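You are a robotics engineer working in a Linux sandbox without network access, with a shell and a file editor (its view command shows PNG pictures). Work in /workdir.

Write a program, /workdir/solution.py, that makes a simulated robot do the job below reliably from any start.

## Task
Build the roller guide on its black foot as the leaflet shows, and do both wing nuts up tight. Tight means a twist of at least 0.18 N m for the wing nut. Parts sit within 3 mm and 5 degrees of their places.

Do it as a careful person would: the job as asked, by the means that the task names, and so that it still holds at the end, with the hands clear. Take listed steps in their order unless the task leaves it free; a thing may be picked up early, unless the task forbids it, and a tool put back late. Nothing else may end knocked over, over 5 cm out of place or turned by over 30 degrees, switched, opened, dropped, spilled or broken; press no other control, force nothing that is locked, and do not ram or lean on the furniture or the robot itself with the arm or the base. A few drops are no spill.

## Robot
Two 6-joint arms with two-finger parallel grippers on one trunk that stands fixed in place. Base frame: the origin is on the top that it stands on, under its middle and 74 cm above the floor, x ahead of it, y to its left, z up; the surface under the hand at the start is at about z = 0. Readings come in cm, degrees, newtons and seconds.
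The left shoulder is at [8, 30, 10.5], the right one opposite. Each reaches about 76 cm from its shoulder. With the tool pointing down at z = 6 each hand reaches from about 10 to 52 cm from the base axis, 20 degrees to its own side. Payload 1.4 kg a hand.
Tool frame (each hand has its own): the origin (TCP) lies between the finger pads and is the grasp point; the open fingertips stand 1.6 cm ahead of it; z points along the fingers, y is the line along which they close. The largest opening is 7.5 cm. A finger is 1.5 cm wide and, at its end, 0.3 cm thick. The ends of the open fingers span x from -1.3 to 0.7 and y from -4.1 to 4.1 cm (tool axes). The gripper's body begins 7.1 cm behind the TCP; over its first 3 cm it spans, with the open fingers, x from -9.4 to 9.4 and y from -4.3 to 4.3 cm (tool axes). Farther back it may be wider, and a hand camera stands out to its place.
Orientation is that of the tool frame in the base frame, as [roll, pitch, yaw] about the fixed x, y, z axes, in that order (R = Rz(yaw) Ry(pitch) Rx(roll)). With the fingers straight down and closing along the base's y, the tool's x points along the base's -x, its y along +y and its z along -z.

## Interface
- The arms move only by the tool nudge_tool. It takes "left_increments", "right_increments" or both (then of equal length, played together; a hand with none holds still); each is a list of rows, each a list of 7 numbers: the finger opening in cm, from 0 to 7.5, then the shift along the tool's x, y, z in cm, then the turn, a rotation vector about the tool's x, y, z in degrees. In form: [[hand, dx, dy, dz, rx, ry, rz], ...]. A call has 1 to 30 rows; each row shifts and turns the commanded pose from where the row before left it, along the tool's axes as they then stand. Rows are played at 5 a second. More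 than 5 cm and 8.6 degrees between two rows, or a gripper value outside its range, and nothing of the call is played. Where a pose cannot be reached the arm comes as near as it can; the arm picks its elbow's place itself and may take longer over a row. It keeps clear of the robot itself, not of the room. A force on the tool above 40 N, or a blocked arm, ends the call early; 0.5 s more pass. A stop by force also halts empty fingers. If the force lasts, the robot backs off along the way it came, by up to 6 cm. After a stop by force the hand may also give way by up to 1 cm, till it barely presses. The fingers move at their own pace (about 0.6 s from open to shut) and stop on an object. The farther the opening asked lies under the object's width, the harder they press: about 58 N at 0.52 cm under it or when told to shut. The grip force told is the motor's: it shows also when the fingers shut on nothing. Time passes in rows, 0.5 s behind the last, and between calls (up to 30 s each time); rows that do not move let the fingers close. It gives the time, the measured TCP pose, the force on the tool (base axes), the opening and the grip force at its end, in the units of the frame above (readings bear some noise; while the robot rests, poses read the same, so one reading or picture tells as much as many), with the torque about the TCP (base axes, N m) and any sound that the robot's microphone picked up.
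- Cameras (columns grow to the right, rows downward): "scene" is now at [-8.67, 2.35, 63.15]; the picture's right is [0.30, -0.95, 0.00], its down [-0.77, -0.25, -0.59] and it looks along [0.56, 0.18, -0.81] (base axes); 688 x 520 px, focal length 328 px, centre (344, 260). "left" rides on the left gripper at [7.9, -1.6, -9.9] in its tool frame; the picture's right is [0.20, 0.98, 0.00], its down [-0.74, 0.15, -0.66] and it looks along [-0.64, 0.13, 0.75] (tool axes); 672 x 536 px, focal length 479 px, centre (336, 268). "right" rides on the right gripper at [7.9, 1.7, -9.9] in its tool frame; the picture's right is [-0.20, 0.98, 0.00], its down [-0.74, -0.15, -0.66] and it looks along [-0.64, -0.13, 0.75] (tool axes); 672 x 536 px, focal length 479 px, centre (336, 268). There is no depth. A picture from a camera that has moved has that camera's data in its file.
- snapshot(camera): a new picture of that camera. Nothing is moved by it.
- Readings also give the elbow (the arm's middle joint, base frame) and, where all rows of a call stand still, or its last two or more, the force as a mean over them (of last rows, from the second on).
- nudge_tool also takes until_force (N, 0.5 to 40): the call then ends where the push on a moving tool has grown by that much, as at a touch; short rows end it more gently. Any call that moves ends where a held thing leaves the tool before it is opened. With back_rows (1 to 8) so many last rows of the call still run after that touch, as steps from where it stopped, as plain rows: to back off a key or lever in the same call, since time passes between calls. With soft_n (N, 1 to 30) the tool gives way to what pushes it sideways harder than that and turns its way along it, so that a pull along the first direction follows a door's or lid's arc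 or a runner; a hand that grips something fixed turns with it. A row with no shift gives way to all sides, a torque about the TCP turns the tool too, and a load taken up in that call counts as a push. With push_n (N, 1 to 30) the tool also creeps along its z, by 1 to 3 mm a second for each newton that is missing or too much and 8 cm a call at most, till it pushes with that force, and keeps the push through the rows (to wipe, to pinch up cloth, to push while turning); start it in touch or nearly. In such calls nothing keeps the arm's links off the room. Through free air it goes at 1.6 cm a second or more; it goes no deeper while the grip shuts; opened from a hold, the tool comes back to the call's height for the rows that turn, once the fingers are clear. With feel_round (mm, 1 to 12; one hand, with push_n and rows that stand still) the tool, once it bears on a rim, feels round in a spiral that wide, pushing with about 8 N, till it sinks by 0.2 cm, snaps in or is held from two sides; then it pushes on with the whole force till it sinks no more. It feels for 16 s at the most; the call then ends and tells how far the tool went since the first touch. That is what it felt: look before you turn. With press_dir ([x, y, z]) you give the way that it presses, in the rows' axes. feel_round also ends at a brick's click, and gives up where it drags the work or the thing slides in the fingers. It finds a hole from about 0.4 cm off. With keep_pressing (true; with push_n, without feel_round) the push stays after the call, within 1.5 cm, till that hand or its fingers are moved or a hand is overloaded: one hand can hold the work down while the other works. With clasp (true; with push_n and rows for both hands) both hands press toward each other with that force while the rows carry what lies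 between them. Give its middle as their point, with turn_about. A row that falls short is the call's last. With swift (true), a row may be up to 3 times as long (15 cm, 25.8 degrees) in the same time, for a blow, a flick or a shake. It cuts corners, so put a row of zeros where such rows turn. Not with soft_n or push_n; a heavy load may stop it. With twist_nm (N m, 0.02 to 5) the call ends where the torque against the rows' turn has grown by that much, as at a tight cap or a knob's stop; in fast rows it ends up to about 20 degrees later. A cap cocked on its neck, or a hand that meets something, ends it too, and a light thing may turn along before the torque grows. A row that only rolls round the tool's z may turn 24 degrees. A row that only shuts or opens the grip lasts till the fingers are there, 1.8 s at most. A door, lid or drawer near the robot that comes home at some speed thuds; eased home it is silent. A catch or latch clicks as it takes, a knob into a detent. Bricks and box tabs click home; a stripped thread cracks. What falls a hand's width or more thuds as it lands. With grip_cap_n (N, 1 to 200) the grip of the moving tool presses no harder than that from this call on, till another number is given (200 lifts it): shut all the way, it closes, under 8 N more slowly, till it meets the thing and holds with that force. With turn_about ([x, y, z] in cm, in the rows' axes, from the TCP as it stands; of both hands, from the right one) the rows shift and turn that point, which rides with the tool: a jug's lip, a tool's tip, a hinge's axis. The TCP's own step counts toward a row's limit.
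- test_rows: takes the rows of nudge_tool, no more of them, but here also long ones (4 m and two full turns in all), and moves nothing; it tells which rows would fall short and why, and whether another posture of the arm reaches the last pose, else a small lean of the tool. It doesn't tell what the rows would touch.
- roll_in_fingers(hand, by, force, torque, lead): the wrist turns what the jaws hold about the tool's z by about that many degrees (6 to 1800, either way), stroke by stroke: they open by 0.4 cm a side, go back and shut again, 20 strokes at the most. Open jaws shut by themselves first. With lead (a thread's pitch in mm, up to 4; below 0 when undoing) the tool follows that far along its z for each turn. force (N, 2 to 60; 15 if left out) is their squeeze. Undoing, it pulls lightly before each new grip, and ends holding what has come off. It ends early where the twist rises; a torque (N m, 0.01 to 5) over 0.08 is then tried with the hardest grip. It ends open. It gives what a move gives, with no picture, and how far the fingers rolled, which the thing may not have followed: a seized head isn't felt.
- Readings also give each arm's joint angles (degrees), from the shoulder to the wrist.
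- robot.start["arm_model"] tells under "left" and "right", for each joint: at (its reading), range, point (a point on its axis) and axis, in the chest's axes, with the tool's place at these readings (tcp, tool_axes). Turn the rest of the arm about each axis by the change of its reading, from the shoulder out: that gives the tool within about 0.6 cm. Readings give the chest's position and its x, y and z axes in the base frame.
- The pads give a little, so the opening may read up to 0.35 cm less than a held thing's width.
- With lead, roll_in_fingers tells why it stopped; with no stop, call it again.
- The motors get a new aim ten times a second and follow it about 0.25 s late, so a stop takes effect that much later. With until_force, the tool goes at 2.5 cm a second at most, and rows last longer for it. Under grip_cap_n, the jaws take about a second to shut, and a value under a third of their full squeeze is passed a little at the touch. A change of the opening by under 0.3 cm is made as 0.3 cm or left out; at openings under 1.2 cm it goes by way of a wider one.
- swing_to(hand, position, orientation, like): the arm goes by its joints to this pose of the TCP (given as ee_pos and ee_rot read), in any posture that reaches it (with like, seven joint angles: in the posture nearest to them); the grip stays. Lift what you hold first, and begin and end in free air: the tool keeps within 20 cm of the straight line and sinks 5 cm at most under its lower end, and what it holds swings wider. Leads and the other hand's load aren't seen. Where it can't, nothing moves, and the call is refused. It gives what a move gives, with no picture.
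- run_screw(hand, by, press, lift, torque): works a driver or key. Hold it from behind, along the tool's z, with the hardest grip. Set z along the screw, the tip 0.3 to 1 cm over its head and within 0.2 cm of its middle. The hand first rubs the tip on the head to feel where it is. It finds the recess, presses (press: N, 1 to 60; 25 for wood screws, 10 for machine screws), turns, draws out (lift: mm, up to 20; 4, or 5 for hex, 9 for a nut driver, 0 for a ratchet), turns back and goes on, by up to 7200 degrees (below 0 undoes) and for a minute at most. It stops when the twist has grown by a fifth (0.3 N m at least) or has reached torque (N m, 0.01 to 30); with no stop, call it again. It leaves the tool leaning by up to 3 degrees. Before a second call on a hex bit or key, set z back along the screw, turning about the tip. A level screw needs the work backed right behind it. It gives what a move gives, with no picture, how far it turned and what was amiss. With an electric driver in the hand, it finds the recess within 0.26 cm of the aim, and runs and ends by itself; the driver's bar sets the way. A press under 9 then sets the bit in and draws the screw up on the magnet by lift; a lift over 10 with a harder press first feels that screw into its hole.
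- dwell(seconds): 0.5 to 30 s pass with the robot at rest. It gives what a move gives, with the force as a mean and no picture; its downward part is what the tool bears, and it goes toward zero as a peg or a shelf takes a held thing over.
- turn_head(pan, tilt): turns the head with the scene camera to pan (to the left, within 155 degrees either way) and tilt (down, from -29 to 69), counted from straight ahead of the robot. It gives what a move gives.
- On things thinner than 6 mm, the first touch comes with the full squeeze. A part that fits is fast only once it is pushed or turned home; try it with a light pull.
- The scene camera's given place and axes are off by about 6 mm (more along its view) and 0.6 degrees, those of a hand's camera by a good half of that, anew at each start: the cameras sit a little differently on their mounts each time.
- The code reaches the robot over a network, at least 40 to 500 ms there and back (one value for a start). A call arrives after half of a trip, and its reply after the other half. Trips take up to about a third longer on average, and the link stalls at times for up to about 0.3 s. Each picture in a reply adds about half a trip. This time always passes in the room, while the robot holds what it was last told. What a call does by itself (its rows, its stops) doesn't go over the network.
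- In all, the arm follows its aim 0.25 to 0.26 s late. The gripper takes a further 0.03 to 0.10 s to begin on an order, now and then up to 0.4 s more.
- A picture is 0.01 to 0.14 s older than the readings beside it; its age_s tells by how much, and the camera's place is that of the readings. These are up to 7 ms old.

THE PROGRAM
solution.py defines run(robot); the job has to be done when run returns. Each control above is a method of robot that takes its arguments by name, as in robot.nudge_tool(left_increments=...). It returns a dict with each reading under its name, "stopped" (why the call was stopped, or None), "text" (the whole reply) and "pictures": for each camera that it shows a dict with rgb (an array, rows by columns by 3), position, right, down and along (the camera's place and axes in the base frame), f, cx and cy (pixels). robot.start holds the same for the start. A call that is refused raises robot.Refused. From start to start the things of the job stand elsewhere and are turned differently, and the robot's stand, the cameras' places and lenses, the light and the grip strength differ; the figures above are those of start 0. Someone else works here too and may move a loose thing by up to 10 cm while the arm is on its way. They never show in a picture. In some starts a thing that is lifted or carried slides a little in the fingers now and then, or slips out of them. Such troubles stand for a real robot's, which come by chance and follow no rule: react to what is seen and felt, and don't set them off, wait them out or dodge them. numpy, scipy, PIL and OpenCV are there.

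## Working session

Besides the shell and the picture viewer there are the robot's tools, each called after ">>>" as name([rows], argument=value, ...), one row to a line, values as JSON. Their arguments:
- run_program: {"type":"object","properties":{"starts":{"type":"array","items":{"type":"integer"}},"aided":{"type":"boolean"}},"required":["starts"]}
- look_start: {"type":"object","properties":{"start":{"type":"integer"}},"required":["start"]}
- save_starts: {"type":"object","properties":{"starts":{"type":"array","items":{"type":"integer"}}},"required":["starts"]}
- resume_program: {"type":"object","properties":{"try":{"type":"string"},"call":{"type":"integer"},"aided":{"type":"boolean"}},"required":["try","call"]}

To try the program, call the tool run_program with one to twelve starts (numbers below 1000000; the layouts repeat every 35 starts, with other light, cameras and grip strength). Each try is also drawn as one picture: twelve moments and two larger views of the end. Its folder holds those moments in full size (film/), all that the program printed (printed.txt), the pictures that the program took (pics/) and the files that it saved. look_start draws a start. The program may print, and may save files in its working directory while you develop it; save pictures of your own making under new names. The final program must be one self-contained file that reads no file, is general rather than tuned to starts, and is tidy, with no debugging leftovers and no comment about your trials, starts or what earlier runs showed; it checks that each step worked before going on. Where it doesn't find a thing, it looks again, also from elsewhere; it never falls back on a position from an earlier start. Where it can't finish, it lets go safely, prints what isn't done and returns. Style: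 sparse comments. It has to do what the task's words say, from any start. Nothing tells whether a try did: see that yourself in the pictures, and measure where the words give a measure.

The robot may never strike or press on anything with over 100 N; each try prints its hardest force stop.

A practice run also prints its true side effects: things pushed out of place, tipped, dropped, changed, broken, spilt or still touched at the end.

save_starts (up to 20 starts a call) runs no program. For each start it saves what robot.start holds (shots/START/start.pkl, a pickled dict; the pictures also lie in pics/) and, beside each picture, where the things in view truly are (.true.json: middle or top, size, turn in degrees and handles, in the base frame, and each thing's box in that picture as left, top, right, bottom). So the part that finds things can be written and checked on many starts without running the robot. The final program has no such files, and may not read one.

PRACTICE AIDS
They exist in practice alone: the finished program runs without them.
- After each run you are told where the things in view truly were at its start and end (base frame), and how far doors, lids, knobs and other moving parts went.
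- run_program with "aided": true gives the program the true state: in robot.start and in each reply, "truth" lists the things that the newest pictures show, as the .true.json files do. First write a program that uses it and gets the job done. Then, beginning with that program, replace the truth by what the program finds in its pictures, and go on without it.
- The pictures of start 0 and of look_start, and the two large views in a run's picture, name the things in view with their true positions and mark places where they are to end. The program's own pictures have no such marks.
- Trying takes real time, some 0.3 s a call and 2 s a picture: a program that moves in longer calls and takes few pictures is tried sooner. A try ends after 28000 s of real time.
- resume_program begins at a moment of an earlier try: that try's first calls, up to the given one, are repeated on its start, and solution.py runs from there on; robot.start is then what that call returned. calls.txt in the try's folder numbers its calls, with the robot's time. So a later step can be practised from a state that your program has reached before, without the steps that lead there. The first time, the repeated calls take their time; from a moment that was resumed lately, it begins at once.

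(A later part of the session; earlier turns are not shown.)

```bash
cd /workdir; sed -n 1,330p dev/src/k_job.py
```

```text
# ---------------------------------------------------------------- moving parts about

PINCHED = np.array([0.06, 0.03, 0.06, 0.6 * DEG, 1.3 * DEG, 0.6 * DEG])
SLID = np.array([0.1, 0.01, 0.1, 0.3 * DEG, 6 * DEG, 0.3 * DEG])
DEPTH_DOUBT = {"spacer": 0.04, "roller": 0.08}
EASY = 7.0


class Handler(Bench):
    """Takes parts up and sets them down."""

    def __init__(self, robot):
        super().__init__(robot)
        self.stale, self.doubt = True, 0.0

    def recover(self):
        """Get the hands up out of whatever they were doing."""
        for arm in self.arms:
            if not arm.load and arm.grip == 0:
                arm.relax()
                arm.set_grip(min(arm.opening + 1.4, OPEN))
            lowest = arm.pose()[2, 3] - (5.5 if arm.load else 1.6)
            if lowest < OVER_PINS - 1:
                self.rise(arm, min(OVER_PINS - lowest, 6.0))

    def holds(self, arm):
        return arm.opening > max(arm.load.width - 0.42, 0.3)

    def stock(self, kind):
        return [body for body in self.loose() if body.kind == kind and body.failures < 3]

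    def candidate(self, kind):
        """The part to go for: a sure and near one, or failing that a thing of its colour."""
        if not self.stock(kind) and self.doubt > 1.5:
            grid = np.mgrid[-8:75:17, -55:65:17, 0:1].reshape(3, -1).T
            grid = sorted(filter(self.on_bench, grid), key=lambda place: (place[1] < -15, norm(place - self.foot.middle())))
            self.search(kind, [(self.foot.middle() * (1, 1, 0), 4)] + [(place, 1) for place in grid])
        parts = self.stock(kind) or [body for body in self.loose() if TINTS[body.kind] == TINTS[kind]
                                     and body.trust < 0.6 and not body.holder and body.failures < 3]
        if not parts:
            raise Lost(f"no {kind} was seen")
        return min(parts, key=lambda body: norm(body.middle() - self.arms[0].base) / 100
                   - min(body.trust, 0.3) * 4 + body.failures)

    def search(self, kind, places):
        """Look at places, each from so many sides, till one more part of a kind is found. False if none is."""
        wanted = len(self.stock(kind)) + 1
        for place, sides in places:
            arm = min(self.arms, key=lambda arm: norm(place - arm.base) - 20 * (arm in self.calibrated))
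            self.make_way(arm)
            for q in self.viewpoints(arm, place, sides):
                self.travel(arm, q, OPEN)
                view = self.look(arm)
                self.track(view, self.foot, NUDGE)
                self.spot(view, place)
                for part in self.stock(kind):
                    if 1 <= part.trust < SURE and not good(part, self.track(view, part)):
                        self.forget(part)
                if len(self.stock(kind)) >= wanted:
                    return True
        return False

    def choices(self):
        """The arms, each with the cost of putting it to work."""
        return [(arm, 0.7 * (arm not in self.calibrated) + 0.8 * arm.parked()) for arm in self.arms]

    def stroke(self, arm, foot, x, tilts=STROKE_TILTS, least=0.4):
        return plan_stroke(arm, foot, x, self.obstacles(arm, self.foot, *self.built), tilts, least)

    def plan(self, part, seat):
        """How to take a part to its seat, or else to a free place from which that is more easily done."""
        obstacles, best = {arm: self.obstacles(arm, part) for arm in self.arms}, None
        for rest, arms, goals in self.stations(part, seat, obstacles):
            transfer = best_transfer(arms, part.kind, part.pose(), goals, obstacles, self.doubt,
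                                     best.cost - rest if best else np.inf)
            if transfer:
                best = transfer._replace(cost=transfer.cost + rest, relay=rest > 0)
            if best and best.cost < EASY + self.doubt + rest:
                break
        return best

    def stations(self, part, seat, obstacles):
        """Where a part may go: to its seat, to stand elsewhere, or to lie so that it can be stood up.

        Gives the cost of what is then left to do, the arms for the move, and the goals.
        """
        def handy(pose, arms, goals, bound):
            return len(goals) and best_transfer(arms, part.kind, pose, goals, obstacles, bound=bound)

        def stands(spot):
            yaws, twins = ([0], SPINS) if part.kind in ROUND else (SPINS[:12:2], SPINS[::12])
            return np.reshape([pose @ hinge(2, twins) for pose in spot @ hinge(2, yaws)
                               if part.kind != "axle" and handy(pose, fitters, seats, 5.5)], (-1, 4, 4))

        foot, lying = self.foot.pose(), not upright(part.pose())
        seats = seat_poses(foot, seat)
        takers = fitters = [(arm, cost, TILTS) for arm, cost in self.choices()]
        if seat.kind == "nut":
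            strokes = {arm: self.stroke(arm, foot, seat.x, least=0.3) for arm in self.arms}
            fitters = [(arm, cost, [strokes[arm].tilt]) for arm, cost in self.choices() if strokes[arm]]
        yield 0, fitters, seats
        spots = []
        for spot in self.free_places(part, [fitter[0] for fitter in fitters]):
            spots.append((spot, stands(spot)))
            if len(spots[-1][1]):
                yield 2.5, takers, spots[-1][1]
        for spot, goals in spots[:4] * lying:
            arms, goals = (fitters, seats) if part.kind == "axle" else (takers, goals)
            poses = [pose for pose in spot @ hinge(2, SPINS[::2]) @ postures(part.kind)[-1][0]
                     if handy(pose, arms, goals, EASY - 0.5)]
            if poses:
                yield 8.0, takers, np.array(poses)

    def free_places(self, part, fitters):
        """Some free places on the table, handy both from a part and for the arms that would fit it."""
        known = [body.middle() for body in self.bodies] + [arm.base for arm in self.arms]
        hull = ConvexHull(np.array(known)[:, :2]).equations
        places = np.mgrid[8:56:2.5, -40:50:2.5, 0:1].reshape(3, -1).T
        room = KDTree(self.obstacles(None, part) * (1, 1, 0)).query(places)[0] - part.shape.radius
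        free = (room > 2.0) & ((places[:, :2] @ hull[:, :2].T + hull[:, 2]).max(1) < -2)
        taker = min(self.arms, key=lambda arm: norm(part.middle() - arm.base))
        for arm in fitters:
            reach = [norm((places - one.base)[:, :2]) for one in (arm, taker)]
            costs = (np.abs(reach[0] - 31) - 6).clip(0) + 0.7 * (reach[1] - 38).clip(0) + 1.5 * (6 - room).clip(0)
            costs = np.where(free, costs + 0.1 * norm(places - part.middle()), np.inf)
            for _ in range(4):
                k = costs.argmin()
                if costs[k] < np.inf:
                    yield standing(*places[k], np.arctan2(*(places[k] - arm.base)[1::-1]))
                    costs[norm(places - places[k]) < 6] = np.inf

    def fetch(self, seat):
        """Take up a part for a seat, or move one nearer."""
        part = self.candidate(seat.kind)
        part.failures += 1
        transfer = self.plan(part, seat) if part.kind == seat.kind else None
        say('plan', part.kind, part.middle(), *show(transfer))
        for _ in range(4):
            arm = transfer.arm if transfer else min(self.arms, key=lambda arm: norm(part.middle() - arm.base))
            self.ready(arm, part)
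            if transfer:
                self.hover(part, transfer)
            else:
                for q in self.viewpoints(arm, part.middle(), 1):
                    self.travel(arm, q, OPEN)
            part = self.inspect(arm, part, seat.kind)
            transfer = self.plan(part, seat)
            say('replan', *show(transfer))
            if not transfer:
                raise Setback(f"no way to take the {part.kind}")
            step = gap(above(part.pose() @ transfer.flip @ transfer.grasp, 5), arm.pose())
            if transfer.arm is arm and norm(step[:3]) < 2.5 and norm(step[3:]) < 20 * DEG:
                break
        else:
            raise Setback(f"the {part.kind} could not be approached")
        part.reframe(transfer.flip)
        self.clasp(part, transfer)
        self.lift(part, transfer)
        if transfer.relay:
            self.set_down(arm, transfer.goal)

    def hover(self, part, transfer):
        goal = transfer.arm.reach(above(part.pose() @ transfer.flip @ transfer.grasp, 5))
        self.travel(transfer.arm, goal, transfer.opening)

    def inspect(self, arm, part, kind):
        """Make sure of a part under the hand, or find one of the wanted kind nearby."""
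        view, place = self.look(arm), part.middle()
        doubtful = self.look_round(view, part)
        if not part.holder:
            self.reconsider(view, part)
        found = good(part, self.track(view, part, NUDGE if part.holder else SHOVE))
        if not found and part.holder and not good(part.holder, view.measure(part.holder, self.bodies)):
            raise Lost(f"the {part.holder.kind} is not where it was seen")
        for body in doubtful + [part] * (not found):
            self.forget(body)
        if doubtful or not found:
            self.spot(view, place)
        if found and part.kind == kind:
            return part
        for other in sorted(self.loose(), key=lambda body: norm(body.middle() - place)):
            if other.kind == kind and 1 <= other.trust < SURE:
                if not other.holder:
                    self.reconsider(view, other)
                if good(other, self.track(view, other)):
                    return other
        raise Setback(f"no {kind} where one was expected")

    def clasp(self, part, transfer):
        """Go down round a part and shut the fingers on it."""
        def tool():
            return part.pose() @ transfer.grasp

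        def go_down(goal, height):
            if norm(goal[:3, 3] - arm.base) < 45:
                return self.move(arm, arm.line(above(goal, height), goal), 1.0)
            q, level = arm.reach(goal), apply(goal, PAD[None])[0, 2]
            self.move(arm, arm.lowered(arm.q, PAD[None], level + 4), 1.5)
            arm.edge_to(arm.lowered(q, PAD[None], level + 3))
            self.move(arm, arm.lowered(arm.q, PAD[None], level), 0.6)

        arm, offset, height = transfer.arm, np.zeros(3), 2.5
        if arm.grip != transfer.opening:
            arm.set_grip(transfer.opening)
        for _ in range(3):
            go_down(frame(offset) @ tool(), height)
            if self.track(self.look(arm), part, NUDGE, SHOVE).score < 0.35:
                raise Setback(f"the {part.kind} is not between the fingers")
            miss = (arm.pose() - tool())[:3, 3]
            say('at grasp', gap(arm.pose(), tool())[:3] * 10)
            if norm(miss / (0.35, 0.35, 0.22)) < 1:
                break
            offset, height = -0.5 * unit(miss) * min(norm(miss), 0.4), 1.0 + norm(miss)
        if flat_washer(part.kind, part.pose()):
            self.move(arm, arm.lowered(arm.q, np.zeros((1, 3)), tool()[2, 3] - 0.4), 0.3)
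        arm.set_grip(0)
        say('shut', arm.opening, arm.force)
        if not -0.45 < arm.opening - transfer.width < (0.9 if part.kind == "rail" else 0.25):
            raise Lost(f"the fingers did not close on the {part.kind}")

    def lift(self, part, transfer):
        """Lift a part, which the pads have centred and set square; how far off the camera it is stays in doubt."""
        arm, pads = transfer.arm, frame(PAD)
        miss = gap(part.pose() @ transfer.grasp @ pads, arm.pose() @ pads) * (1, 0, 1, 0, 1, 0)
        held = pads @ small(miss) @ inverse(transfer.grasp @ pads)
        sight = unit(apply(held, part.shape.middle[None])[0] - arm.nominal_mount[:3, 3]) * (1, 0, 1)
        part.reset(held, np.vstack([np.diag(PINCHED), np.r_[sight * DEPTH_DOUBT.get(part.kind, 0.18), 0, 0, 0]]), arm)
        arm.load, part.width = part, min(transfer.width, arm.opening + 0.15)
        self.rise(arm, 4)
        self.check_load(arm, self.look(arm))
        say('in hand', gap(part.local(), inverse(transfer.grasp)) * [10, 10, 10, 57.3, 57.3, 57.3])

    def check_load(self, arm, view):
        """Follow a held part, which may have slid down between the pads."""
        if not self.holds(arm):
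            raise Setback(f"the {arm.load.kind} slipped out")
        slide = np.vstack([np.diag(SLID), np.r_[arm.pose()[2, :3] * (0.4, 0, 0.4), 0, 0, 0]])
        self.track(view, arm.load, slide, np.vstack([2.5 * slide, np.diag(slack(0.4, 0.4, 8, 8) * (1, 0.1, 1, 1, 1, 1))]), wary=True)

    def let_go(self, arm, pose, sigmas, holder=None):
        part, arm.load = arm.load, None
        arm.set_grip(arm.opening + 1.5)
        part.reset(pose, sigmas, holder)
        return part

    def set_down(self, arm, goal):
        part = arm.load
        self.travel(arm, arm.reach(raised(goal, 4) @ inverse(part.local())))
        view = self.look(arm)
        self.check_load(arm, view)
        self.look_round(view, part)
        self.move(arm, arm.line(*(raised(goal, z) @ inverse(part.local()) for z in (1.0, -0.2))), 0.6)
        say('set down', part.pose()[:3, 3], arm.force)
        self.let_go(arm, at_rest(part.kind, part.pose()), slack(0.3, yaw=0 if part.kind in ROUND and upright(goal) else 6))
        part.failures = -1
        self.rise(arm, 4)

    def put_aside(self, arm):
        """Set a held part down wherever there is room."""
        part, obstacles = arm.load, self.obstacles(arm)
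        for spot, rest in itertools.product(self.free_places(part, [arm]), (np.eye(4), postures(part.kind)[-1][0])):
            rolls = SPINS if part.kind in ROUND and not upright(rest) else np.zeros(1)
            goals = (spot @ hinge(2, SPINS)[:, None] @ rest @ hinge(2, rolls)).reshape(-1, 4, 4)
            depth = -apply(goals @ inverse(part.local()), finger_corners(part.width))[..., 2].min(1)
            goals = raised(goals, depth.clip(0))[depth < 0.9]
            k, _ = cheapest(arm, raised((goals @ inverse(part.local()))[:, None], np.array([0, 4])),
                            part.width + 1.4, obstacles)
            if k is not None:
                return self.set_down(arm, goals[k])
        raise Setback(f"no room to set the {part.kind} down")


# ---------------------------------------------------------------- the job

PATIENCE = 6
OFFSETS = np.array([(0, 0), (0.2, 0), (-0.2, 0), (0.4, 0), (0.05, 0.2), (0.05, -0.2), (-0.4, 0), (0, 0)])
STIRS = (1.3, 1.8, 2.2, 2.5, 2.8, 2.0)


class Job(Handler):
    def vacant(self):
        return [seat for seat in SEATS if seat not in [part.seat for part in self.built]]

    def nuts(self):
        return [part for part in self.built if part.kind == "nut"]

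    def build(self):
        """Work till all is done; after a setback, begin the step anew and a little differently."""
        setbacks = 0
        for _ in range(120):
            try:
                if setbacks:
                    self.recover()
                for arm in self.arms:
                    if arm.load and not self.holds(arm):
                        self.retrieve(arm)
                if self.stale:
                    self.survey()
                    self.stale = False
                if not self.step():
                    return
                setbacks = 0
                keep(self)
            except (Setback, self.robot.Refused) as setback:
                say('SETBACK', setback)
                setbacks += 1
                self.stale |= isinstance(setback, Lost)
                if setbacks > PATIENCE:
                    raise
            self.doubt = 0.6 * setbacks
        raise Setback("too many setbacks")

    def step(self):
        """Do the next thing. False when nothing is left."""
        seat = next(iter(self.vacant()), None)
        holder = next((arm for arm in self.arms if arm.load), None)
        nut = min(self.nuts(), key=lambda nut: (nut.tight, nut.tested), default=None)
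        if holder:
            self.insert(holder, seat)
        elif nut and not (nut.tight and (seat or nut.tested)):
            self.screw(nut)
        elif seat:
            if seat.kind == "nut":
                self.make_room()
            self.fetch(seat)
            for arm in self.arms:
                if arm.load:
                    self.insert(arm, seat)
        else:
            return False
```

```bash
cd /workdir; sed -n 330,640p dev/src/k_job.py; cat dev/debug.py dev/harness.py
```

```text
            return False
        return True

    def retrieve(self, arm):
        """Find a part that has slipped out. It may have fallen into its seat."""
        part, seat, place = arm.load, self.vacant()[0], arm.load.middle() * (1, 1, 0)
        if norm(place - self.seat_pose(seat, 0, 0)[:3, 3]) < 3:
            with contextlib.suppress(Lost):
                return self.release(arm, seat, 0)
        arm.load = None
        self.forget(part)
        if not self.search(part.kind, [(place, 4)]):
            raise Lost(f"the {part.kind} has rolled away")

    def stand_clear(self):
        self.recover()
        for arm in self.arms:
            if arm.load and self.holds(arm):
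                self.put_aside(arm)
            self.park(arm)

    def check_foot(self, view):
        self.foot.loosen(slack(0.02, 0, 0, 0.1))
        fit = self.track(view, self.foot, NUDGE, SHOVE)
        if fit.score < 0.45 and fit.length > 300:
            raise Lost("the foot is not where it was")

    def pins(self, seat):
        """The axle that a seat's part must go over, if any."""
        return [part for part in self.built if part.kind == "axle" and part.seat.x == seat.x and seat.kind != "rail"]

    def seat_pose(self, seat, spin, height):
        """The pose of a part on its way to its seat, in line with the axle if there is one."""
        x, y = next((apply(pin.local(), (seat.mouth - 0.6) * Z[None])[0, :2] for pin in self.pins(seat)), (seat.x, 0))
        return self.foot.pose() @ standing(x, y, height, spin)

    def spin_for(self, arm, seat):
        """How the held part is best turned as it goes to its seat, or None."""
        part, foot = arm.load, self.foot.pose()
        grasp = inverse(part.local())
        if seat.kind == "nut":
            stroke = self.stroke(arm, foot, seat.x, [tool_pitch(grasp)], 0.15)
            return stroke and stroke.low + np.pi - tool_yaw(grasp) - heading(foot)
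        goals = seat_poses(foot, seat)
        k, _ = cheapest(arm, putting(goals, grasp), part.width + 1.4, self.obstacles(arm), self.doubt)
        return None if k is None else heading(inverse(foot) @ goals[k])

    def insert(self, arm, seat):
        part, spin = arm.load, self.spin_for(arm, seat)
        part.failures += 1
        if spin is None or part.failures > 4:
            self.put_aside(arm)
            raise Setback(f"the {part.kind} has to be taken anew")

        def holes():
            return apply(part.local(), spots)

        def place():
            return (inverse(self.seat_pose(seat, spin, 0)) @ part.pose())[:3, 3]

        def tool(height):
            return self.seat_pose(seat, spin, height) @ inverse(part.local())

        def entered():
            return place()[2] < seat.mouth - 0.45

        def check():
            view = self.look(arm)
            self.check_load(arm, view)
            self.check_foot(view)
            for pin in self.pins(seat):
                self.track(view, pin)
            say('   miss', self.miss(part, seat))
            if lean(part.pose()) > 14 * DEG:
                raise Setback(f"the {part.kind} has turned in the fingers")

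        spots, side = np.outer(STUDS if seat.kind == "rail" else (0,), X), 0
        for pin in self.pins(seat):
            pin.loosen(slack(0.01, 0, 0.8))
        self.travel(arm, arm.reach(tool(max(seat.top + 1.8, OVER_PINS))))
        for offset in OFFSETS:
            check()
            if place()[2] > seat.top + 4:
                self.move(arm, arm.line(tool(seat.top + 3)), 1.5)
            arm.edge_to(arm.lowered(arm.reach(tool(seat.mouth)), holes(), seat.top + 1.3))
            check()
            if place()[2] < seat.top + 0.5:
                continue
            shift = np.r_[offset * (side, 1), 0] @ turn(-tool_yaw(arm.pose()) * Z)
            arm.aim_at(holes(), apply(self.seat_pose(seat, spin, seat.mouth), spots) + shift, 0.06)
            self.move(arm, arm.lowered(arm.q, holes(), max(seat.mouth - 0.85, seat.release)), 0.3)
            say('sunk', offset * (side, 1), self.miss(part, seat), arm.force)
            if seat.kind == "nut":
                return self.start_nut(arm, seat)
            # A part that seems to stop too high is farther out than it seems.
            side, touch = side or (-1 if place()[2] > seat.mouth - 0.08 else 1), arm.q
            for sideways in STIRS:
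                if not entered():
                    arm.stir(arm.lowered(touch, holes(), part.pose()[2, 3]), holes().mean(0), sideways)
                    shift = (part.pose() - self.seat_pose(seat, spin, 0))[:3, 3] * (1, 1, 0)
                    say('   stirred', sideways, self.miss(part, seat))
            if entered():
                self.move(arm, arm.line(frame(shift) @ tool(seat.release - 0.1)), 0.4)
                check()
                if place()[2] < seat.release + 0.4 and (seat.kind == "axle" or norm(place()[:2]) < 0.55):
                    break
            self.move(arm, arm.line(raised(arm.pose(), seat.top + 0.5 - place()[2]), tool(seat.top + 1.3)), 0.8)
        else:
            raise Setback(f"the {part.kind} did not go on")
        self.release(arm, seat, spin)

    def release(self, arm, seat, spin):
        part = arm.load
        self.leave(arm, seat, inverse(self.foot.pose()) @ self.seat_pose(seat, spin, seat.rest),
                   slack(0.06, 0.03, 1.2 if seat.kind == "axle" else 0.5, 0.5 * (seat.kind == "rail")))
        self.rise(arm, 4)
        self.confirm(arm, part)

    def leave(self, arm, seat, pose, sigmas):
        part = self.let_go(arm, pose, sigmas, self.foot)
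        part.seat = seat
        self.built.append(part)

    def confirm(self, arm, part):
        """See that a part has come to rest at its seat, if need be from several sides. If not, it is loose again."""
        scores, others = [], self.viewpoints(arm, part.middle(), 3)
        while True:
            view = self.look(arm)
            self.check_foot(view)
            fit = self.track(view, part, slack(0.05, 1.3, 3), slack(0.8, 0.05, 1))
            if fit.length > 30:
                scores.append(fit.score)
            truly(self, part)
            off = part.local()[:3, 3] - (part.seat.x, 0, part.seat.rest)
            seated = norm(off[:2]) < 0.4 and abs(off[2]) < 0.3
            q = None if fit.score > 0.68 and seated else next(others, None)
            if q is None:
                break
            self.travel(arm, q, OPEN)
        seen = scores and max(np.mean(scores) + 0.15, scores[-1]) > 0.68
        if not (seen and seated):
            self.built.remove(part)
            raise (Setback if seen else Lost)(f"the {part.kind} is not at its seat")

    # ------------------------------------------------------------ wing nuts

    def workable(self, foot, least):
        return all(any(self.stroke(arm, foot, x, least=least) for arm in self.arms) for x in STUDS)

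    def make_room(self):
        """Where a nut could not be turned, slide the foot by its rail to the nearest place where both can."""
        foot, rail = self.foot.pose(), next(part for part in self.built if part.kind == "rail")
        if self.workable(foot, 0.4):
            return
        around = self.obstacles(None, self.foot, *self.built)
        around = around[(around[:, 2] < 8) & (norm(around - foot[:3, 3]) < 32)]
        obstacles = {arm: self.obstacles(arm, self.foot, *self.built) for arm in self.arms}
        moves = np.mgrid[-18:19:1.5, -18:19:1.5, 0:1, 0:1, 0:1, -45 * DEG:46 * DEG:15 * DEG].reshape(6, -1).T
        studs = apply(foot @ small(moves), np.outer(STUDS, X))
        reach = np.min([np.abs(norm((studs - arm.base)[..., :2]) - 29) for arm in self.arms], 0)
        moves = moves[np.all((reach < 11) & (norm(studs) > 17), 1)]
        for move in sorted(moves, key=lambda move: norm(move * (1, 1, 0, 0, 0, 10))):
            way = foot @ small(np.outer(np.linspace(0, 1, 9), move))
            gaps = (np.abs(apply(inverse(way), around)[..., :2]) - (9, 4)).max(2).min(1, initial=9)
            if gaps.min() > min(gaps[0] - 0.1, 1.5) and all(
                    self.workable(frame(1.2 * miss) @ way[-1], 0.45) for miss in (X, -X, Y, -Y)):
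                transfer = best_transfer([(*choice, TILTS) for choice in self.choices()], "rail", rail.pose(),
                                         way[-1:] @ rail.local(), obstacles, self.doubt)
                if transfer:
                    return self.slide(rail, transfer, way)
        raise Lost("there is no room to turn the nuts")

    def slide(self, rail, transfer, way):
        arm = transfer.arm
        say('slide', way[0, :2, 3], way[-1, :2, 3], (heading(way[-1]) - heading(way[0])) / DEG, *show(transfer))
        self.ready(arm, rail)
        self.hover(rail, transfer)
        self.check_foot(self.look(arm))
        self.clasp(rail, transfer)
        grasp = inverse(self.foot.pose()) @ arm.pose()
        try:
            path = arm.line(*raised(way[1:], -0.2) @ grasp)
            self.move(arm, path, 0.6)
            for _ in range(3):
                if arm.aim is not None and norm(gap(arm.pose(), arm.true(path[-1]))[:3]) > 0.5:
                    arm.play(arm.aim + np.outer((0.25, 0.5, 0.75, 1, 1, 1), path[-1] - arm.q))
                    say('   dragged', gap(arm.pose(), arm.true(path[-1]))[:3], arm.force)
        finally:
            foot = arm.pose() @ inverse(grasp)
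            self.foot.reset(standing(*foot[:2, 3], 0, heading(foot)), slack(0.4, yaw=3))
        self.recover()
        self.confirm(arm, rail)

    def start_nut(self, arm, seat):
        """Give a nut that has been set on its stud its first half turn."""
        nut = arm.load
        spin = heading(inverse(self.foot.pose()) @ nut.pose())
        poses = self.foot.pose() @ standing(seat.x, 0, 6.25) @ hinge(2, spin - np.linspace(0, np.pi, 27)[1:])
        if not arm.play(arm.lead(arm.reach(poses @ inverse(nut.local())))):
            raise Setback(f"the {arm.name} arm was stopped: {arm.stopped}")
        say('started', self.miss(nut, seat), arm.force, arm.torque)
        self.leave(arm, seat, standing(seat.x, 0, 6.45, heading(inverse(self.foot.pose()) @ nut.pose())),
                   slack(0.03, 0.12, 1.0, 8))
        nut.turned, nut.tight = np.pi, False

    def screw(self, nut):
        """Turn a nut down half a turn at a time, till it is tight. If it moved much, both are tried again."""
        x, turned = nut.seat.x, nut.turned
        strokes = [(cost, arm, self.stroke(arm, self.foot.pose(), x, least=0.2)) for arm, cost in self.choices()]
        strokes = [(cost - stroke.ease, arm, stroke) for cost, arm, stroke in strokes if stroke]
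        if not strokes:
            self.make_room()
            raise Setback("the nut could not be turned where it was")
        _, arm, stroke = min(strokes, key=lambda entry: entry[0])
        self.ready(arm, nut)
        for _ in range(24):
            if self.half_turn(arm, nut, stroke):
                break
        else:
            raise Setback("the nut does not get tight")
        self.rise(arm, 2.5)
        nut.tight = nut.tested = True
        for other in self.nuts() if nut.turned - turned > 70 * DEG else ():
            other.tested = False

    def half_turn(self, arm, nut, stroke):
        """Take a nut by its wings and turn it as far as the wrist goes. True if it got tight."""
        def way(height, yaws):
            return turning(arm, self.foot.pose(), nut.seat.x, height, np.asarray(yaws), stroke.tilt)

        def start():
            return min(stroke.low + 25 * DEG + (heading(nut.pose()) - stroke.low - 25 * DEG) % np.pi, stroke.high)

        def yaw():
            return stroke.low + np.pi / 2 + wrap(tool_yaw(arm.pose()) - stroke.low - np.pi / 2)

        height = max(nut.local()[2, 3], 6.0) + 0.15
        if norm(apply(arm.pose(), PAD[None])[0] - nut.middle()) > 1.5:
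            self.travel(arm, way(height + 2.0, start()), NUT_OPENING)
            self.check_foot(self.look(arm))
        elif arm.grip != NUT_OPENING:
            arm.set_grip(NUT_OPENING)
        self.move(arm, way(height + 0.5, np.linspace(yaw(), start(), 20)), 3.0)
        view = self.look(arm)
        self.check_foot(view)
        self.track(view, nut, slack(0.02, 0.15, 1, 20))
        truly(self, nut)
        self.move(arm, way(height, [start()]), 0.4)
        arm.set_grip(0)
        say('stroke %.1f' % (nut.turned / np.pi), 'z', nut.local()[2, 3], 'from', (start() - stroke.low) / DEG, 'w', arm.opening,
            'pad', apply(inverse(self.foot.pose()) @ arm.pose(), PAD[None])[0] - (nut.seat.x, 0, 0))
        if arm.opening < 0.8:
            self.built.remove(nut)
            raise Lost("the nut is not on its stud")
        before, foot, tight = yaw(), heading(self.foot.pose()), False
        if nut.turned > 8.5 * np.pi or nut.local()[2, 3] < 6.12:
            tight = self.tighten(arm, way(height, np.arange(before, stroke.low - DEG, -4 * DEG)))
        else:
            arm.play(arm.lead(way(height - 0.1, np.linspace(before, stroke.low, int((before - stroke.low) / (7 * DEG)) + 2)[1:])))
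            say('   wound', arm.force, arm.torque)
        angle = before - yaw() - wrap(foot - heading(self.foot.pose()))
        nut.turned += angle
        nut.origin = nut.origin @ standing(0, 0, -0.05 * angle / np.pi * (not tight), -angle)
        nut.loosen(slack(0.005, 0.01, 0.1, 5))
        self.foot.loosen(slack(0.08, 0, 0, 0.8))
        arm.set_grip(NUT_OPENING)
        return tight

    def tighten(self, arm, path):
        """Turn by small steps, pressing the foot down so that it does not turn along. True at full twist."""
        aims, log, tight = path + arm.pushing(path, PAD, -PRESS * Z), [], False
        for rows in np.array_split(aims, (len(aims) + 3) // 4):
            if not arm.play(rows):
                raise Setback(f"the {arm.name} arm was stopped: {arm.stopped}")
            twist = arm.torque[2]
            log.append('%.2f' % twist)
            if twist > 0.35:
                before = heading(self.foot.pose())
                self.track(self.look(arm), self.foot, NUDGE, SHOVE, wary=True)
                log.append('(%.1f)' % (wrap(before - heading(self.foot.pose())) / DEG))
                tight = twist > TWIST or wrap(before - heading(self.foot.pose())) > 3 * DEG
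                if tight:
                    break
        say('   tight' if tight else '   gentle', *log, arm.force)
        arm.relax()
        return tight


def run(robot):
    job = Job(robot)
    for stage in (job.build, job.stand_clear):
        try:
            stage()
        except (Setback, robot.Refused) as setback:
            print("Gave up:", setback)
    left = [f"fit a {seat.kind}" for seat in job.vacant()] + ["make sure that a nut is tight" for nut in job.nuts() if not nut.tested]
    print("Not done: " + ", ".join(left) if left else "The guide is built and both nuts are tight.")
def note(body, fit, before, drifted):
    d = gap(body.local(), before)
    say('   see', '%s %.2f/%d/%.1f' % (body.kind, fit.score, fit.length, fit.surprise), np.r_[d[:3] * 10, d[3:] / DEG].round(1), 'DRIFT %.2f' % np.ravel(drifted)[0] if drifted is not None else '')
def show(t):
    return ['none'] if not t else [t.arm.name, 'cost %.1f tilt %.0f' % (t.cost, np.arccos(np.clip(-t.grasp[2, 2], -1, 1)) / DEG), 'goal', t.goal[:3, 3]]
NAMES = {'guide foot': 'foot', 'steel axle': 'axle', 'thrust washer': 'washer', 'bronze bush': 'bush', 'guide roller': 'roller', 'spacer': 'spacer', 'top rail': 'rail', 'wing nut': 'nut'}
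def truly(job, part):
    T = PROXY.truth or []
    f = [t for t in T if t['name'] == 'guide foot']
    if f:
        F = standing(*f[0]['centre'][:2], 0, f[0]['yaw'] * DEG); F = nearest_twin(F, job.foot.pose())
        c = [(apply(inverse(F), np.array([t['centre']]))[0], t) for t in T if NAMES.get(t['name']) == part.kind]
        c = [(p, t) for p, t in c if norm(p[:2] - part.local()[:2, 3]) < 2.5]
        say('TRUE', part.kind, *['%s tilt %s yaw %s' % (p.round(2), t['tilt'], t['yaw']) for p, t in c], 'foot', f[0]['centre'][:2], f[0]['yaw'])
def _miss(job, b, seat):
    P = inverse(job.seat_pose(seat, 0, 0)) @ b.pose(); return np.r_[P[:3, 3] * 10, P[:2, 2] / DEG].round(1)
Job.miss = _miss


# ======== development harness
import pickle as _pickle, sys as _sys, types as _types, traceback as _tb, time as _time, os as _os
np.set_printoptions(precision=3, suppress=True, linewidth=200)
_mod = _types.ModuleType('job'); _sys.modules['job'] = _mod
for _k, _v in list(globals().items()):
    if isinstance(_v, type) and _v.__module__ == __name__:
        _v.__module__ = 'job'; setattr(_mod, _k, _v)
LOG = []
class Proxy:
    def __init__(s, robot):
        s.robot, s.start, s.Refused, s.n, s.truth, s.time = robot, robot.start, robot.Refused, 0, robot.start.get('truth'), robot.start.get('time', 0)
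        s.rec('start', {}, robot.start)
    def rec(s, name, kw, r):
        d = {k: v for k, v in r.items() if k != 'pictures'}
        d['pictures'] = {c: {a: b for a, b in p.items() if a != 'rgb'} for c, p in r.get('pictures', {}).items()}
        d['call'], d['kw'], d['n'] = name, kw, s.n
        LOG.append(d)
        if r.get('truth'): s.truth = r['truth']
        s.time = r.get('time', s.time); s.text = r.get('text')
        if r.get('stopped'): say('STOP', r['stopped'][:90])
    def __getattr__(s, name):
        def call(**kw):
            s.n += 1
            try: r = getattr(s.robot, name)(**kw)
            except s.Refused as e:
                LOG.append(dict(call=name, kw=kw, n=s.n, refused=str(e), pictures={})); say('REFUSED', name, e); raise
            s.rec(name, kw, r)
            return r
        return call
PROXY = None
def say(*a):
    a = ['%3d %4.0f' % (PROXY.n, PROXY.time) if PROXY else ''] + [('%.2f' % x if isinstance(x, float) else x) for x in a]
    with open('say.txt', 'a') as f: print(*a, file=f)
    if str(a[1]) == 'cpu': print(*a)
class _P(_pickle.Pickler):
    def persistent_id(s, o): return 'robot' if isinstance(o, Proxy) else None
class _U(_pickle.Unpickler):
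    def persistent_load(s, k): return PROXY
def keep(job):
    with open('state%03d.pkl' % PROXY.n, 'wb') as f: _P(f).dump(job)
def restore(path):
    with open(path, 'rb') as f: j = _U(f).load()
    for b, s in zip(j.built, SEATS): b.seat = getattr(b, 'seat', None) or s
    for b in j.bodies: b.tight = getattr(b, 'tight', False); b.seat = getattr(b, 'seat', None); b.tested = getattr(b, 'tested', False)
    for a in j.arms: a.shyness = getattr(a, 'shyness', .5); a.note(PROXY.last); a.aim = None
    return j
def resumed(robot):
    import glob
    robot.last = robot.start
    if 'left_ee_pos' not in robot.start: robot.last = robot.dwell(seconds=0.5)
    return restore(RESUME)
if 'RESUME' in globals(): _Job, Job = Job, resumed
_main = run
def run(robot):
    global PROXY
    PROXY = Proxy(robot); t = _time.process_time()
    try: _main(PROXY)
    except Exception: _tb.print_exc(file=_sys.stdout)
    finally:
        _pickle.dump(LOG, open('log.pkl', 'wb')); say('cpu', _time.process_time() - t)
```

```bash
cd /workdir; cat dev/src/c_belief.py
```

```text
# ---------------------------------------------------------------- estimation

class Belief:
    """Mean and covariance of all that is estimated."""

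    def __init__(self):
        self.mean, self.cov, self.spare = np.zeros(0), np.zeros((0, 0)), []

    def add(self, sigmas):
        n = len(self.mean)
        self.mean = np.pad(self.mean, (0, len(sigmas)))
        self.cov = np.pad(self.cov, (0, len(sigmas)))
        part = slice(n, len(self.mean))
        self.loosen(part, sigmas)
        return part

    def loosen(self, part, sigmas):
        self.cov[part, part] += np.diag(np.square(sigmas))

    def fade(self, part, kept, sigmas):
        """Keep a share of a part and make up the rest with fresh noise."""
        kept = np.ones(len(sigmas)) * kept
        self.mean[part] *= kept
        self.cov[part] *= kept[:, None]
        self.cov[:, part] *= kept
        self.loosen(part, np.sqrt(1 - kept ** 2) * sigmas)

    def linearised(self, pose_of):
        """A pose that depends on the state, and its derivative."""
        n = len(self.mean)
        poses = pose_of(self.mean + np.vstack([np.zeros(n), 1e-5 * np.eye(n)]))
        return poses[0], gap(poses[1:], poses[0]).T / 1e-5

    def spread(self, pose_of):
        pose, H = self.linearised(pose_of)
        return pose, H @ self.cov @ H.T

    def update(self, pose_of, fit):
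        prior = self.mean
        for _ in range(3):
            pose, H = self.linearised(pose_of)
            PH = self.cov @ H.T
            gain = PH @ np.linalg.inv(np.eye(6) + fit.information @ H @ PH)
            miss = H @ (self.mean - prior) - gap(pose, fit.pose)
            self.mean = prior + gain @ (fit.pull + fit.information @ miss)
        self.cov = self.cov - gain @ fit.information @ PH.T
        self.cov = (self.cov + self.cov.T) / 2

    def redefine(self, part, pose_of):
        """Let a part stand for the error of another pose; gives that pose."""
        pose, H = self.linearised(pose_of)
        G = np.eye(len(self.mean))
        G[part] = H
        self.cov = G @ self.cov @ G.T
        self.mean[part] = 0
        return pose


class Body:
    """A thing with its pose in the frame of its holder: the table (None), an arm or another thing."""

    def __init__(self, belief, kind, pose, sigmas, holder=None, trust=0.0):
        self.belief, self.kind, self.trust = belief, kind, trust
        self.failures, self.turned, self.tight, self.tested = 0, 0.0, False, False
        self.width = self.seat = None
        self.part = belief.spare.pop() if belief.spare else belief.add(np.zeros(6))
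        self.reset(pose, sigmas, holder)

    @property
    def shape(self):
        return SHAPES[self.kind]

    def local(self, state=None):
        state = self.belief.mean if state is None else state
        return self.origin @ small(state[..., self.part])

    def pose(self, state=None):
        return self.holder.pose(state) @ self.local(state) if self.holder else self.local(state)

    def middle(self):
        return apply(self.pose(), self.shape.middle[None])[0]

    def hand_to(self, holder):
        self.origin = self.belief.redefine(self.part, lambda state: inverse(holder.pose(state)) @ self.pose(state)
                                           if holder else self.pose(state))
        self.holder = holder

    def reframe(self, change):
        """Describe the same thing in another frame in which it looks alike."""
        self.origin = self.belief.redefine(self.part, lambda state: self.local(state) @ change)

    def reset(self, pose, sigmas, holder=None):
        self.origin, self.holder = pose, holder
        self.belief.fade(self.part, 0, np.zeros(6))
        self.loosen(sigmas)

    def noise(self, sigmas):
        """The covariance of shifts and turns that are told in the holder's axes, one by one or as rows."""
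        local = self.local()
        pivot = frame(PAD if isinstance(self.holder, Kinematics) else local[:3, 3])
        rows = np.diag(sigmas) if np.ndim(sigmas) == 1 else sigmas
        root = gap(pivot @ small(1e-3 * rows) @ inverse(pivot) @ local, local) / 1e-3
        return root.T @ root

    def loosen(self, sigmas):
        self.belief.cov[self.part, self.part] += self.noise(sigmas)


def slack(across, up=0.01, tilt=0.1, yaw=0.0):
    """Uncertainty of a standing thing, with the angles in degrees."""
    return np.array([across, across, up, tilt * DEG, tilt * DEG, yaw * DEG])


# ---------------------------------------------------------------- pictures

SEARCH_TOLERANCES = (7.0, 3.5, 1.8)


def sample(image, pixels):
    flat = np.asarray(pixels, np.float32).reshape(len(pixels), -1, 2)
    values = cv2.remap(image, flat, None, cv2.INTER_LINEAR, borderMode=cv2.BORDER_REPLICATE)
    return values.reshape(pixels.shape[:-1] + image.shape[2:])


class Picture:
    def __init__(self, data):
        axes = np.array([data["right"], data["down"], data["along"]]).T
        self.pose = frame(data["position"], turn(turn_vector(axes)))
        self.focal, self.centre = data["f"], np.array([data["cx"], data["cy"]]) - 0.5
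        self.rgb = np.asarray(data["rgb"], np.float32)[..., :3]
        self.size = np.array(self.rgb.shape[1::-1])
        smooth = cv2.GaussianBlur(self.rgb, (0, 0), 0.8)
        self.slopes = [cv2.Sobel(smooth, -1, dx, 1 - dx, ksize=1, scale=0.5) for dx in (1, 0)]
        level = cv2.GaussianBlur(smooth.mean(2), (0, 0), 3)
        self.faint = 1.0 + 0.008 * level
        log = np.log(smooth + 6)
        self.colour = np.dstack([log[..., 0] - log[..., 1], log[..., 2] - log[..., 1], log[..., 1]])
        self.wood = self.wood_colour()
        self.edge_maps, self.tints = {}, {}

    def wood_colour(self):
        """Log colour (red and blue over green, and green) of the table in this light."""
        pixels = np.mgrid[:self.size[0]:4, :self.size[1]:4].reshape(2, -1).T
        colours = self.colour[pixels[:, 1], pixels[:, 0]]
        red, blue, light = colours.T
        woody = (red - blue > 0.1) & (red < 0.22) & (blue > -0.3) & (light > 4.3)
        near = norm(self.on_plane(pixels, 0) - (25, 0, 0)) < 40
        for chosen in (woody & near, woody):
            if chosen.sum() > 300:
                return np.median(colours[chosen], 0)
        return np.array([0.08, -0.15, 5.1])

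    def tint(self, name):
        """How well each pixel has a colour, from 0 to 1."""
        if name in self.tints:
            return self.tints[name]
        red, blue, light = np.moveaxis(self.colour - self.wood, -1, 0)
        margins = {"orange": lambda: np.minimum(red - 0.19, -blue - 0.05),
                   "gold": lambda: np.minimum(-blue - 0.13, 0.27 - red),
                   "blue": lambda: blue - red - 0.5,
                   "black": lambda: np.minimum(0.5 - blue + red, np.minimum(-light - 0.3, blue) / 2),
                   "grey": lambda: np.minimum(0.55 - blue + red, np.minimum(0.16 - red, blue + 0.18))}
        return self.tints.setdefault(name, np.clip(0.5 + 10 * margins[name](), 0, 1).astype(np.float32))

    def edge_map(self, tolerance):
        """Nearness to an edge, for eight directions of its normal."""
        if tolerance not in self.edge_maps:
            gx, gy = self.slopes
            xx, yy, xy = (gx * gx).sum(2), (gy * gy).sum(2), (gx * gy).sum(2)
            strength = np.sqrt(np.hypot(xx - yy, 2 * xy)) / self.faint
            angle = np.arctan2(2 * xy, xx - yy) / 2
            u, v = np.meshgrid(*map(np.arange, self.size))
            here, step = np.dstack([u, v]), np.dstack([np.cos(angle), np.sin(angle)])
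            crest = (strength > 1.2) & (strength >= np.maximum(sample(strength, here + step),
                                                               sample(strength, here - step)))
            maps = []
            for k in range(8):
                edges = crest & (np.abs(wrap(angle - k * np.pi / 8, np.pi)) < 0.3)
                maps.append(cv2.distanceTransform((~edges).astype(np.uint8), cv2.DIST_L2, 3))
            for t in SEARCH_TOLERANCES:
                near = np.exp(-np.square(np.minimum(maps, 50) / t))
                self.edge_maps[t] = near - 0.5 * near.mean(0)
        return self.edge_maps[tolerance]

    def on_plane(self, pixels, height):
        """Where rays meet a level plane, going by the camera's given pose."""
        rays = self.rays(pixels) @ self.pose[:3, :3].T
        return self.pose[:3, 3] + rays * (height - self.pose[2, 3]) / np.minimum(rays[..., 2:], -0.01)

    def project(self, points):
        """Pixels of points in the camera's frame."""
        return self.centre + self.focal * points[..., :2] / np.maximum(points[..., 2:], 0.5)

    def rays(self, pixels):
        flat = (np.asarray(pixels) - self.centre) / self.focal
        return np.concatenate([flat, np.ones_like(flat[..., :1])], -1)

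    def inside(self, pixels, margin=3):
        return np.all((pixels > margin) & (pixels < self.size - 1 - margin), -1)

    def contrast(self, pixels, normals):
        """Strength of an edge across each normal, 1 being just noticeable."""
        gx, gy = (sample(slope, pixels) for slope in self.slopes)
        nx, ny = normals[..., :1], normals[..., 1:]
        across, along = norm(gx * nx + gy * ny), norm(gy * nx - gx * ny)
        return np.maximum(across - 0.8 * along, 0) / sample(self.faint, pixels)

    def find_edges(self, outline, reach, tint=None):
        """Distance along each normal to the likeliest edge, and its strength. At a border the tint should end."""
        steps, normals = np.arange(-reach - 1, reach + 1.01, 0.5), outline.normals[:, None]
        lines = outline.pixels[:, None] + normals * steps[:, None]
        strength = sum(self.contrast(lines + k * normals[..., ::-1] * (1, -1), normals) for k in (-1, 0, 1)) / 3
        a, b, c = strength[:, :-2], strength[:, 1:-1], strength[:, 2:]
        merit = np.sqrt(b) * np.exp(-(steps[1:-1] / reach) ** 2) * (b > a) * (b >= c)
        if tint is not None:
            drop = sample(tint, lines - 2 * normals) - sample(tint, lines + 2 * normals)
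            merit *= 1 + 4 * outline.border[:, None] * drop[:, 1:-1].clip(0)
        best = np.arange(len(lines)), merit.argmax(1)
        a, b, c = a[best], b[best], c[best]
        distance = steps[1:-1][best[1]] + 0.25 * (a - c) / np.minimum(a - 2 * b + c, -1e-6)
        return distance.clip(-reach - 1, reach + 1), b * (merit[best] > 0)


class Outline:
    """What the camera can see of a shape at a pose in the camera's frame."""

    def __init__(self, picture, shape, pose, screens):
        self.picture = picture
        points, spans, outward, plain, border = shape.outline(inverse(pose)[:3, 3])
        seen = apply(pose, points)
        pixels = picture.project(seen)
        along = picture.project(apply(pose, points + 0.01 * spans)) - pixels
        weights = 100 * norm(along) * plain
        shown = picture.inside(pixels) & (seen[:, 2] > 2)
        for solid, to_solid in screens:
            shown[shown] = ~solid.hides(apply(to_solid, seen[shown]), to_solid[:3, 3], 0.03)
        self.share = weights[shown].sum() / max(weights.sum(), 1e-9)
        normals = unit(along)[:, ::-1] * (1, -1)
        out = picture.project(apply(pose, points + 0.01 * outward)) - pixels
        normals *= np.where((normals * out).sum(1) < 0, -1, 1)[:, None]
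        self.points, self.spans, self.pixels = points[shown], spans[shown], pixels[shown]
        self.normals, self.weights, self.border = normals[shown], weights[shown], border[shown]
        self.length = self.weights.sum()

    def offsets(self, poses):
        moved = self.picture.project(apply(poses, self.points)) - self.pixels
        return (moved * self.normals).sum(-1)

    def agreement(self):
        distance, strength = self.picture.find_edges(self, 2.0)
        hit = np.exp(-(distance / 1.6) ** 2) * np.clip(strength - 0.3, 0, 1)
        return hit @ self.weights / self.length


def search(picture, shape, expected, cov, tint, rng, count=4000):
    """The likeliest poses, with their merits, among those that a covariance allows."""
    outline = Outline(picture, shape, expected, [])
    if outline.length < 30:
        return []
    chosen = np.searchsorted(np.cumsum(outline.weights), (np.arange(64) + 0.5) / 64 * outline.length)
    points, spans = outline.points[chosen], outline.spans[chosen]
    inner = shape.skin[rng.integers(len(shape.skin), size=16)]
    values, vectors = np.linalg.eigh(cov)
    root = vectors * np.sqrt(values.clip(0))
    J = outline.offsets(expected @ small(1e-3 * root.T)).T[chosen] / 1e-3
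    _, motions, basis = np.linalg.svd(J / 8, full_matrices=False)
    root = root @ basis.T
    tries = 1.4 * rng.standard_normal((count, 6)) * (motions > 1)
    for tolerance in SEARCH_TOLERANCES:
        poses = expected @ small(tries @ root.T)
        pixels = picture.project(apply(poses, points))
        along = picture.project(apply(poses, points + spans)) - pixels
        bins = np.round(np.arctan2(along[..., 0], -along[..., 1]) / np.pi * 8).astype(int) % 8
        u, v = np.moveaxis(pixels.round().clip(0, picture.size - 1).astype(int), -1, 0)
        edges = np.where(picture.inside(pixels), picture.edge_map(tolerance)[bins, v, u], 0.2).mean(1)
        colour = sample(tint, picture.project(apply(poses, inner))).mean(1)
        merits = edges * (0.3 + np.minimum(colour, 0.7)) - 0.004 * (tries ** 2).sum(1)
        order = np.argsort(-merits)
        best = []
        while len(order) and len(best) < 16:
            best.append(order[0])
            order = order[norm((tries[order] - tries[order[0]]) * motions) > tolerance]
        jitter = np.minimum(0.6 * tolerance / (motions + 1e-6), 0.7) * (motions > 0.5)
        tries = np.repeat(tries[best], count // 64, 0)
        tries += jitter * rng.standard_normal(tries.shape)
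    return [(merits[i], poses[i]) for i in best[:3]]


class Fit:
    """A shape's pose in the camera's frame, drawn from a guess toward the picture's edges."""

    def __init__(self, picture, shape, expected, cov, screens, guess=None, tint=None, reaches=(5, 3, 2)):
        shift = np.zeros(6) if guess is None else gap(guess, expected)
        self.pose, self.score, self.length, self.share, self.surprise = expected, 0.0, 0.0, 0.0, 0.0
        steps = small(1e-4 * np.eye(6))
        for reach in reaches:
            pose = expected @ small(shift)
            outline = Outline(picture, shape, pose, screens)
            if outline.length < 30:
                return
            distance, strength = picture.find_edges(outline, reach, tint)
            trust = outline.weights * np.clip(strength / 2 - 0.25, 0, 1)
            trust *= min(1 / 6, 120 / outline.length) / max(0.7, reach / 4) ** 2
            # A seventh unknown lets the whole outline swell, as blur and glare make it do.
            J = np.c_[outline.offsets(pose @ steps).T / 1e-4, np.ones(len(trust))]
            wanted = distance + J[:, :6] @ shift
            wide = np.diag(np.full(7, 0.3 ** 2))
            wide[:6, :6] = cov
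            answer = np.r_[shift, 0]
            for scale in (reach / 1.5, reach / 2.5, reach / 3.5):
                weights = trust / (1 + ((wanted - J @ answer) / scale) ** 2)
                info = J.T @ (J * weights[:, None])
                answer = wide @ np.linalg.solve(np.eye(7) + info @ wide, J.T @ (weights * wanted))
            shift = answer[:6]
        self.pose = expected @ small(shift)
        self.information = info[:6, :6] - np.outer(info[6, :6], info[6, :6]) / (info[6, 6] + 0.3 ** -2)
        self.pull = J[:, :6].T @ (weights * (wanted - J @ answer))
        self.surprise = np.sqrt(max(shift @ self.pull, 0))
        outline = Outline(picture, shape, self.pose, screens)
        self.length, self.share = outline.length, outline.share
        self.score = outline.agreement() if outline.length >= 30 else 0.0
```

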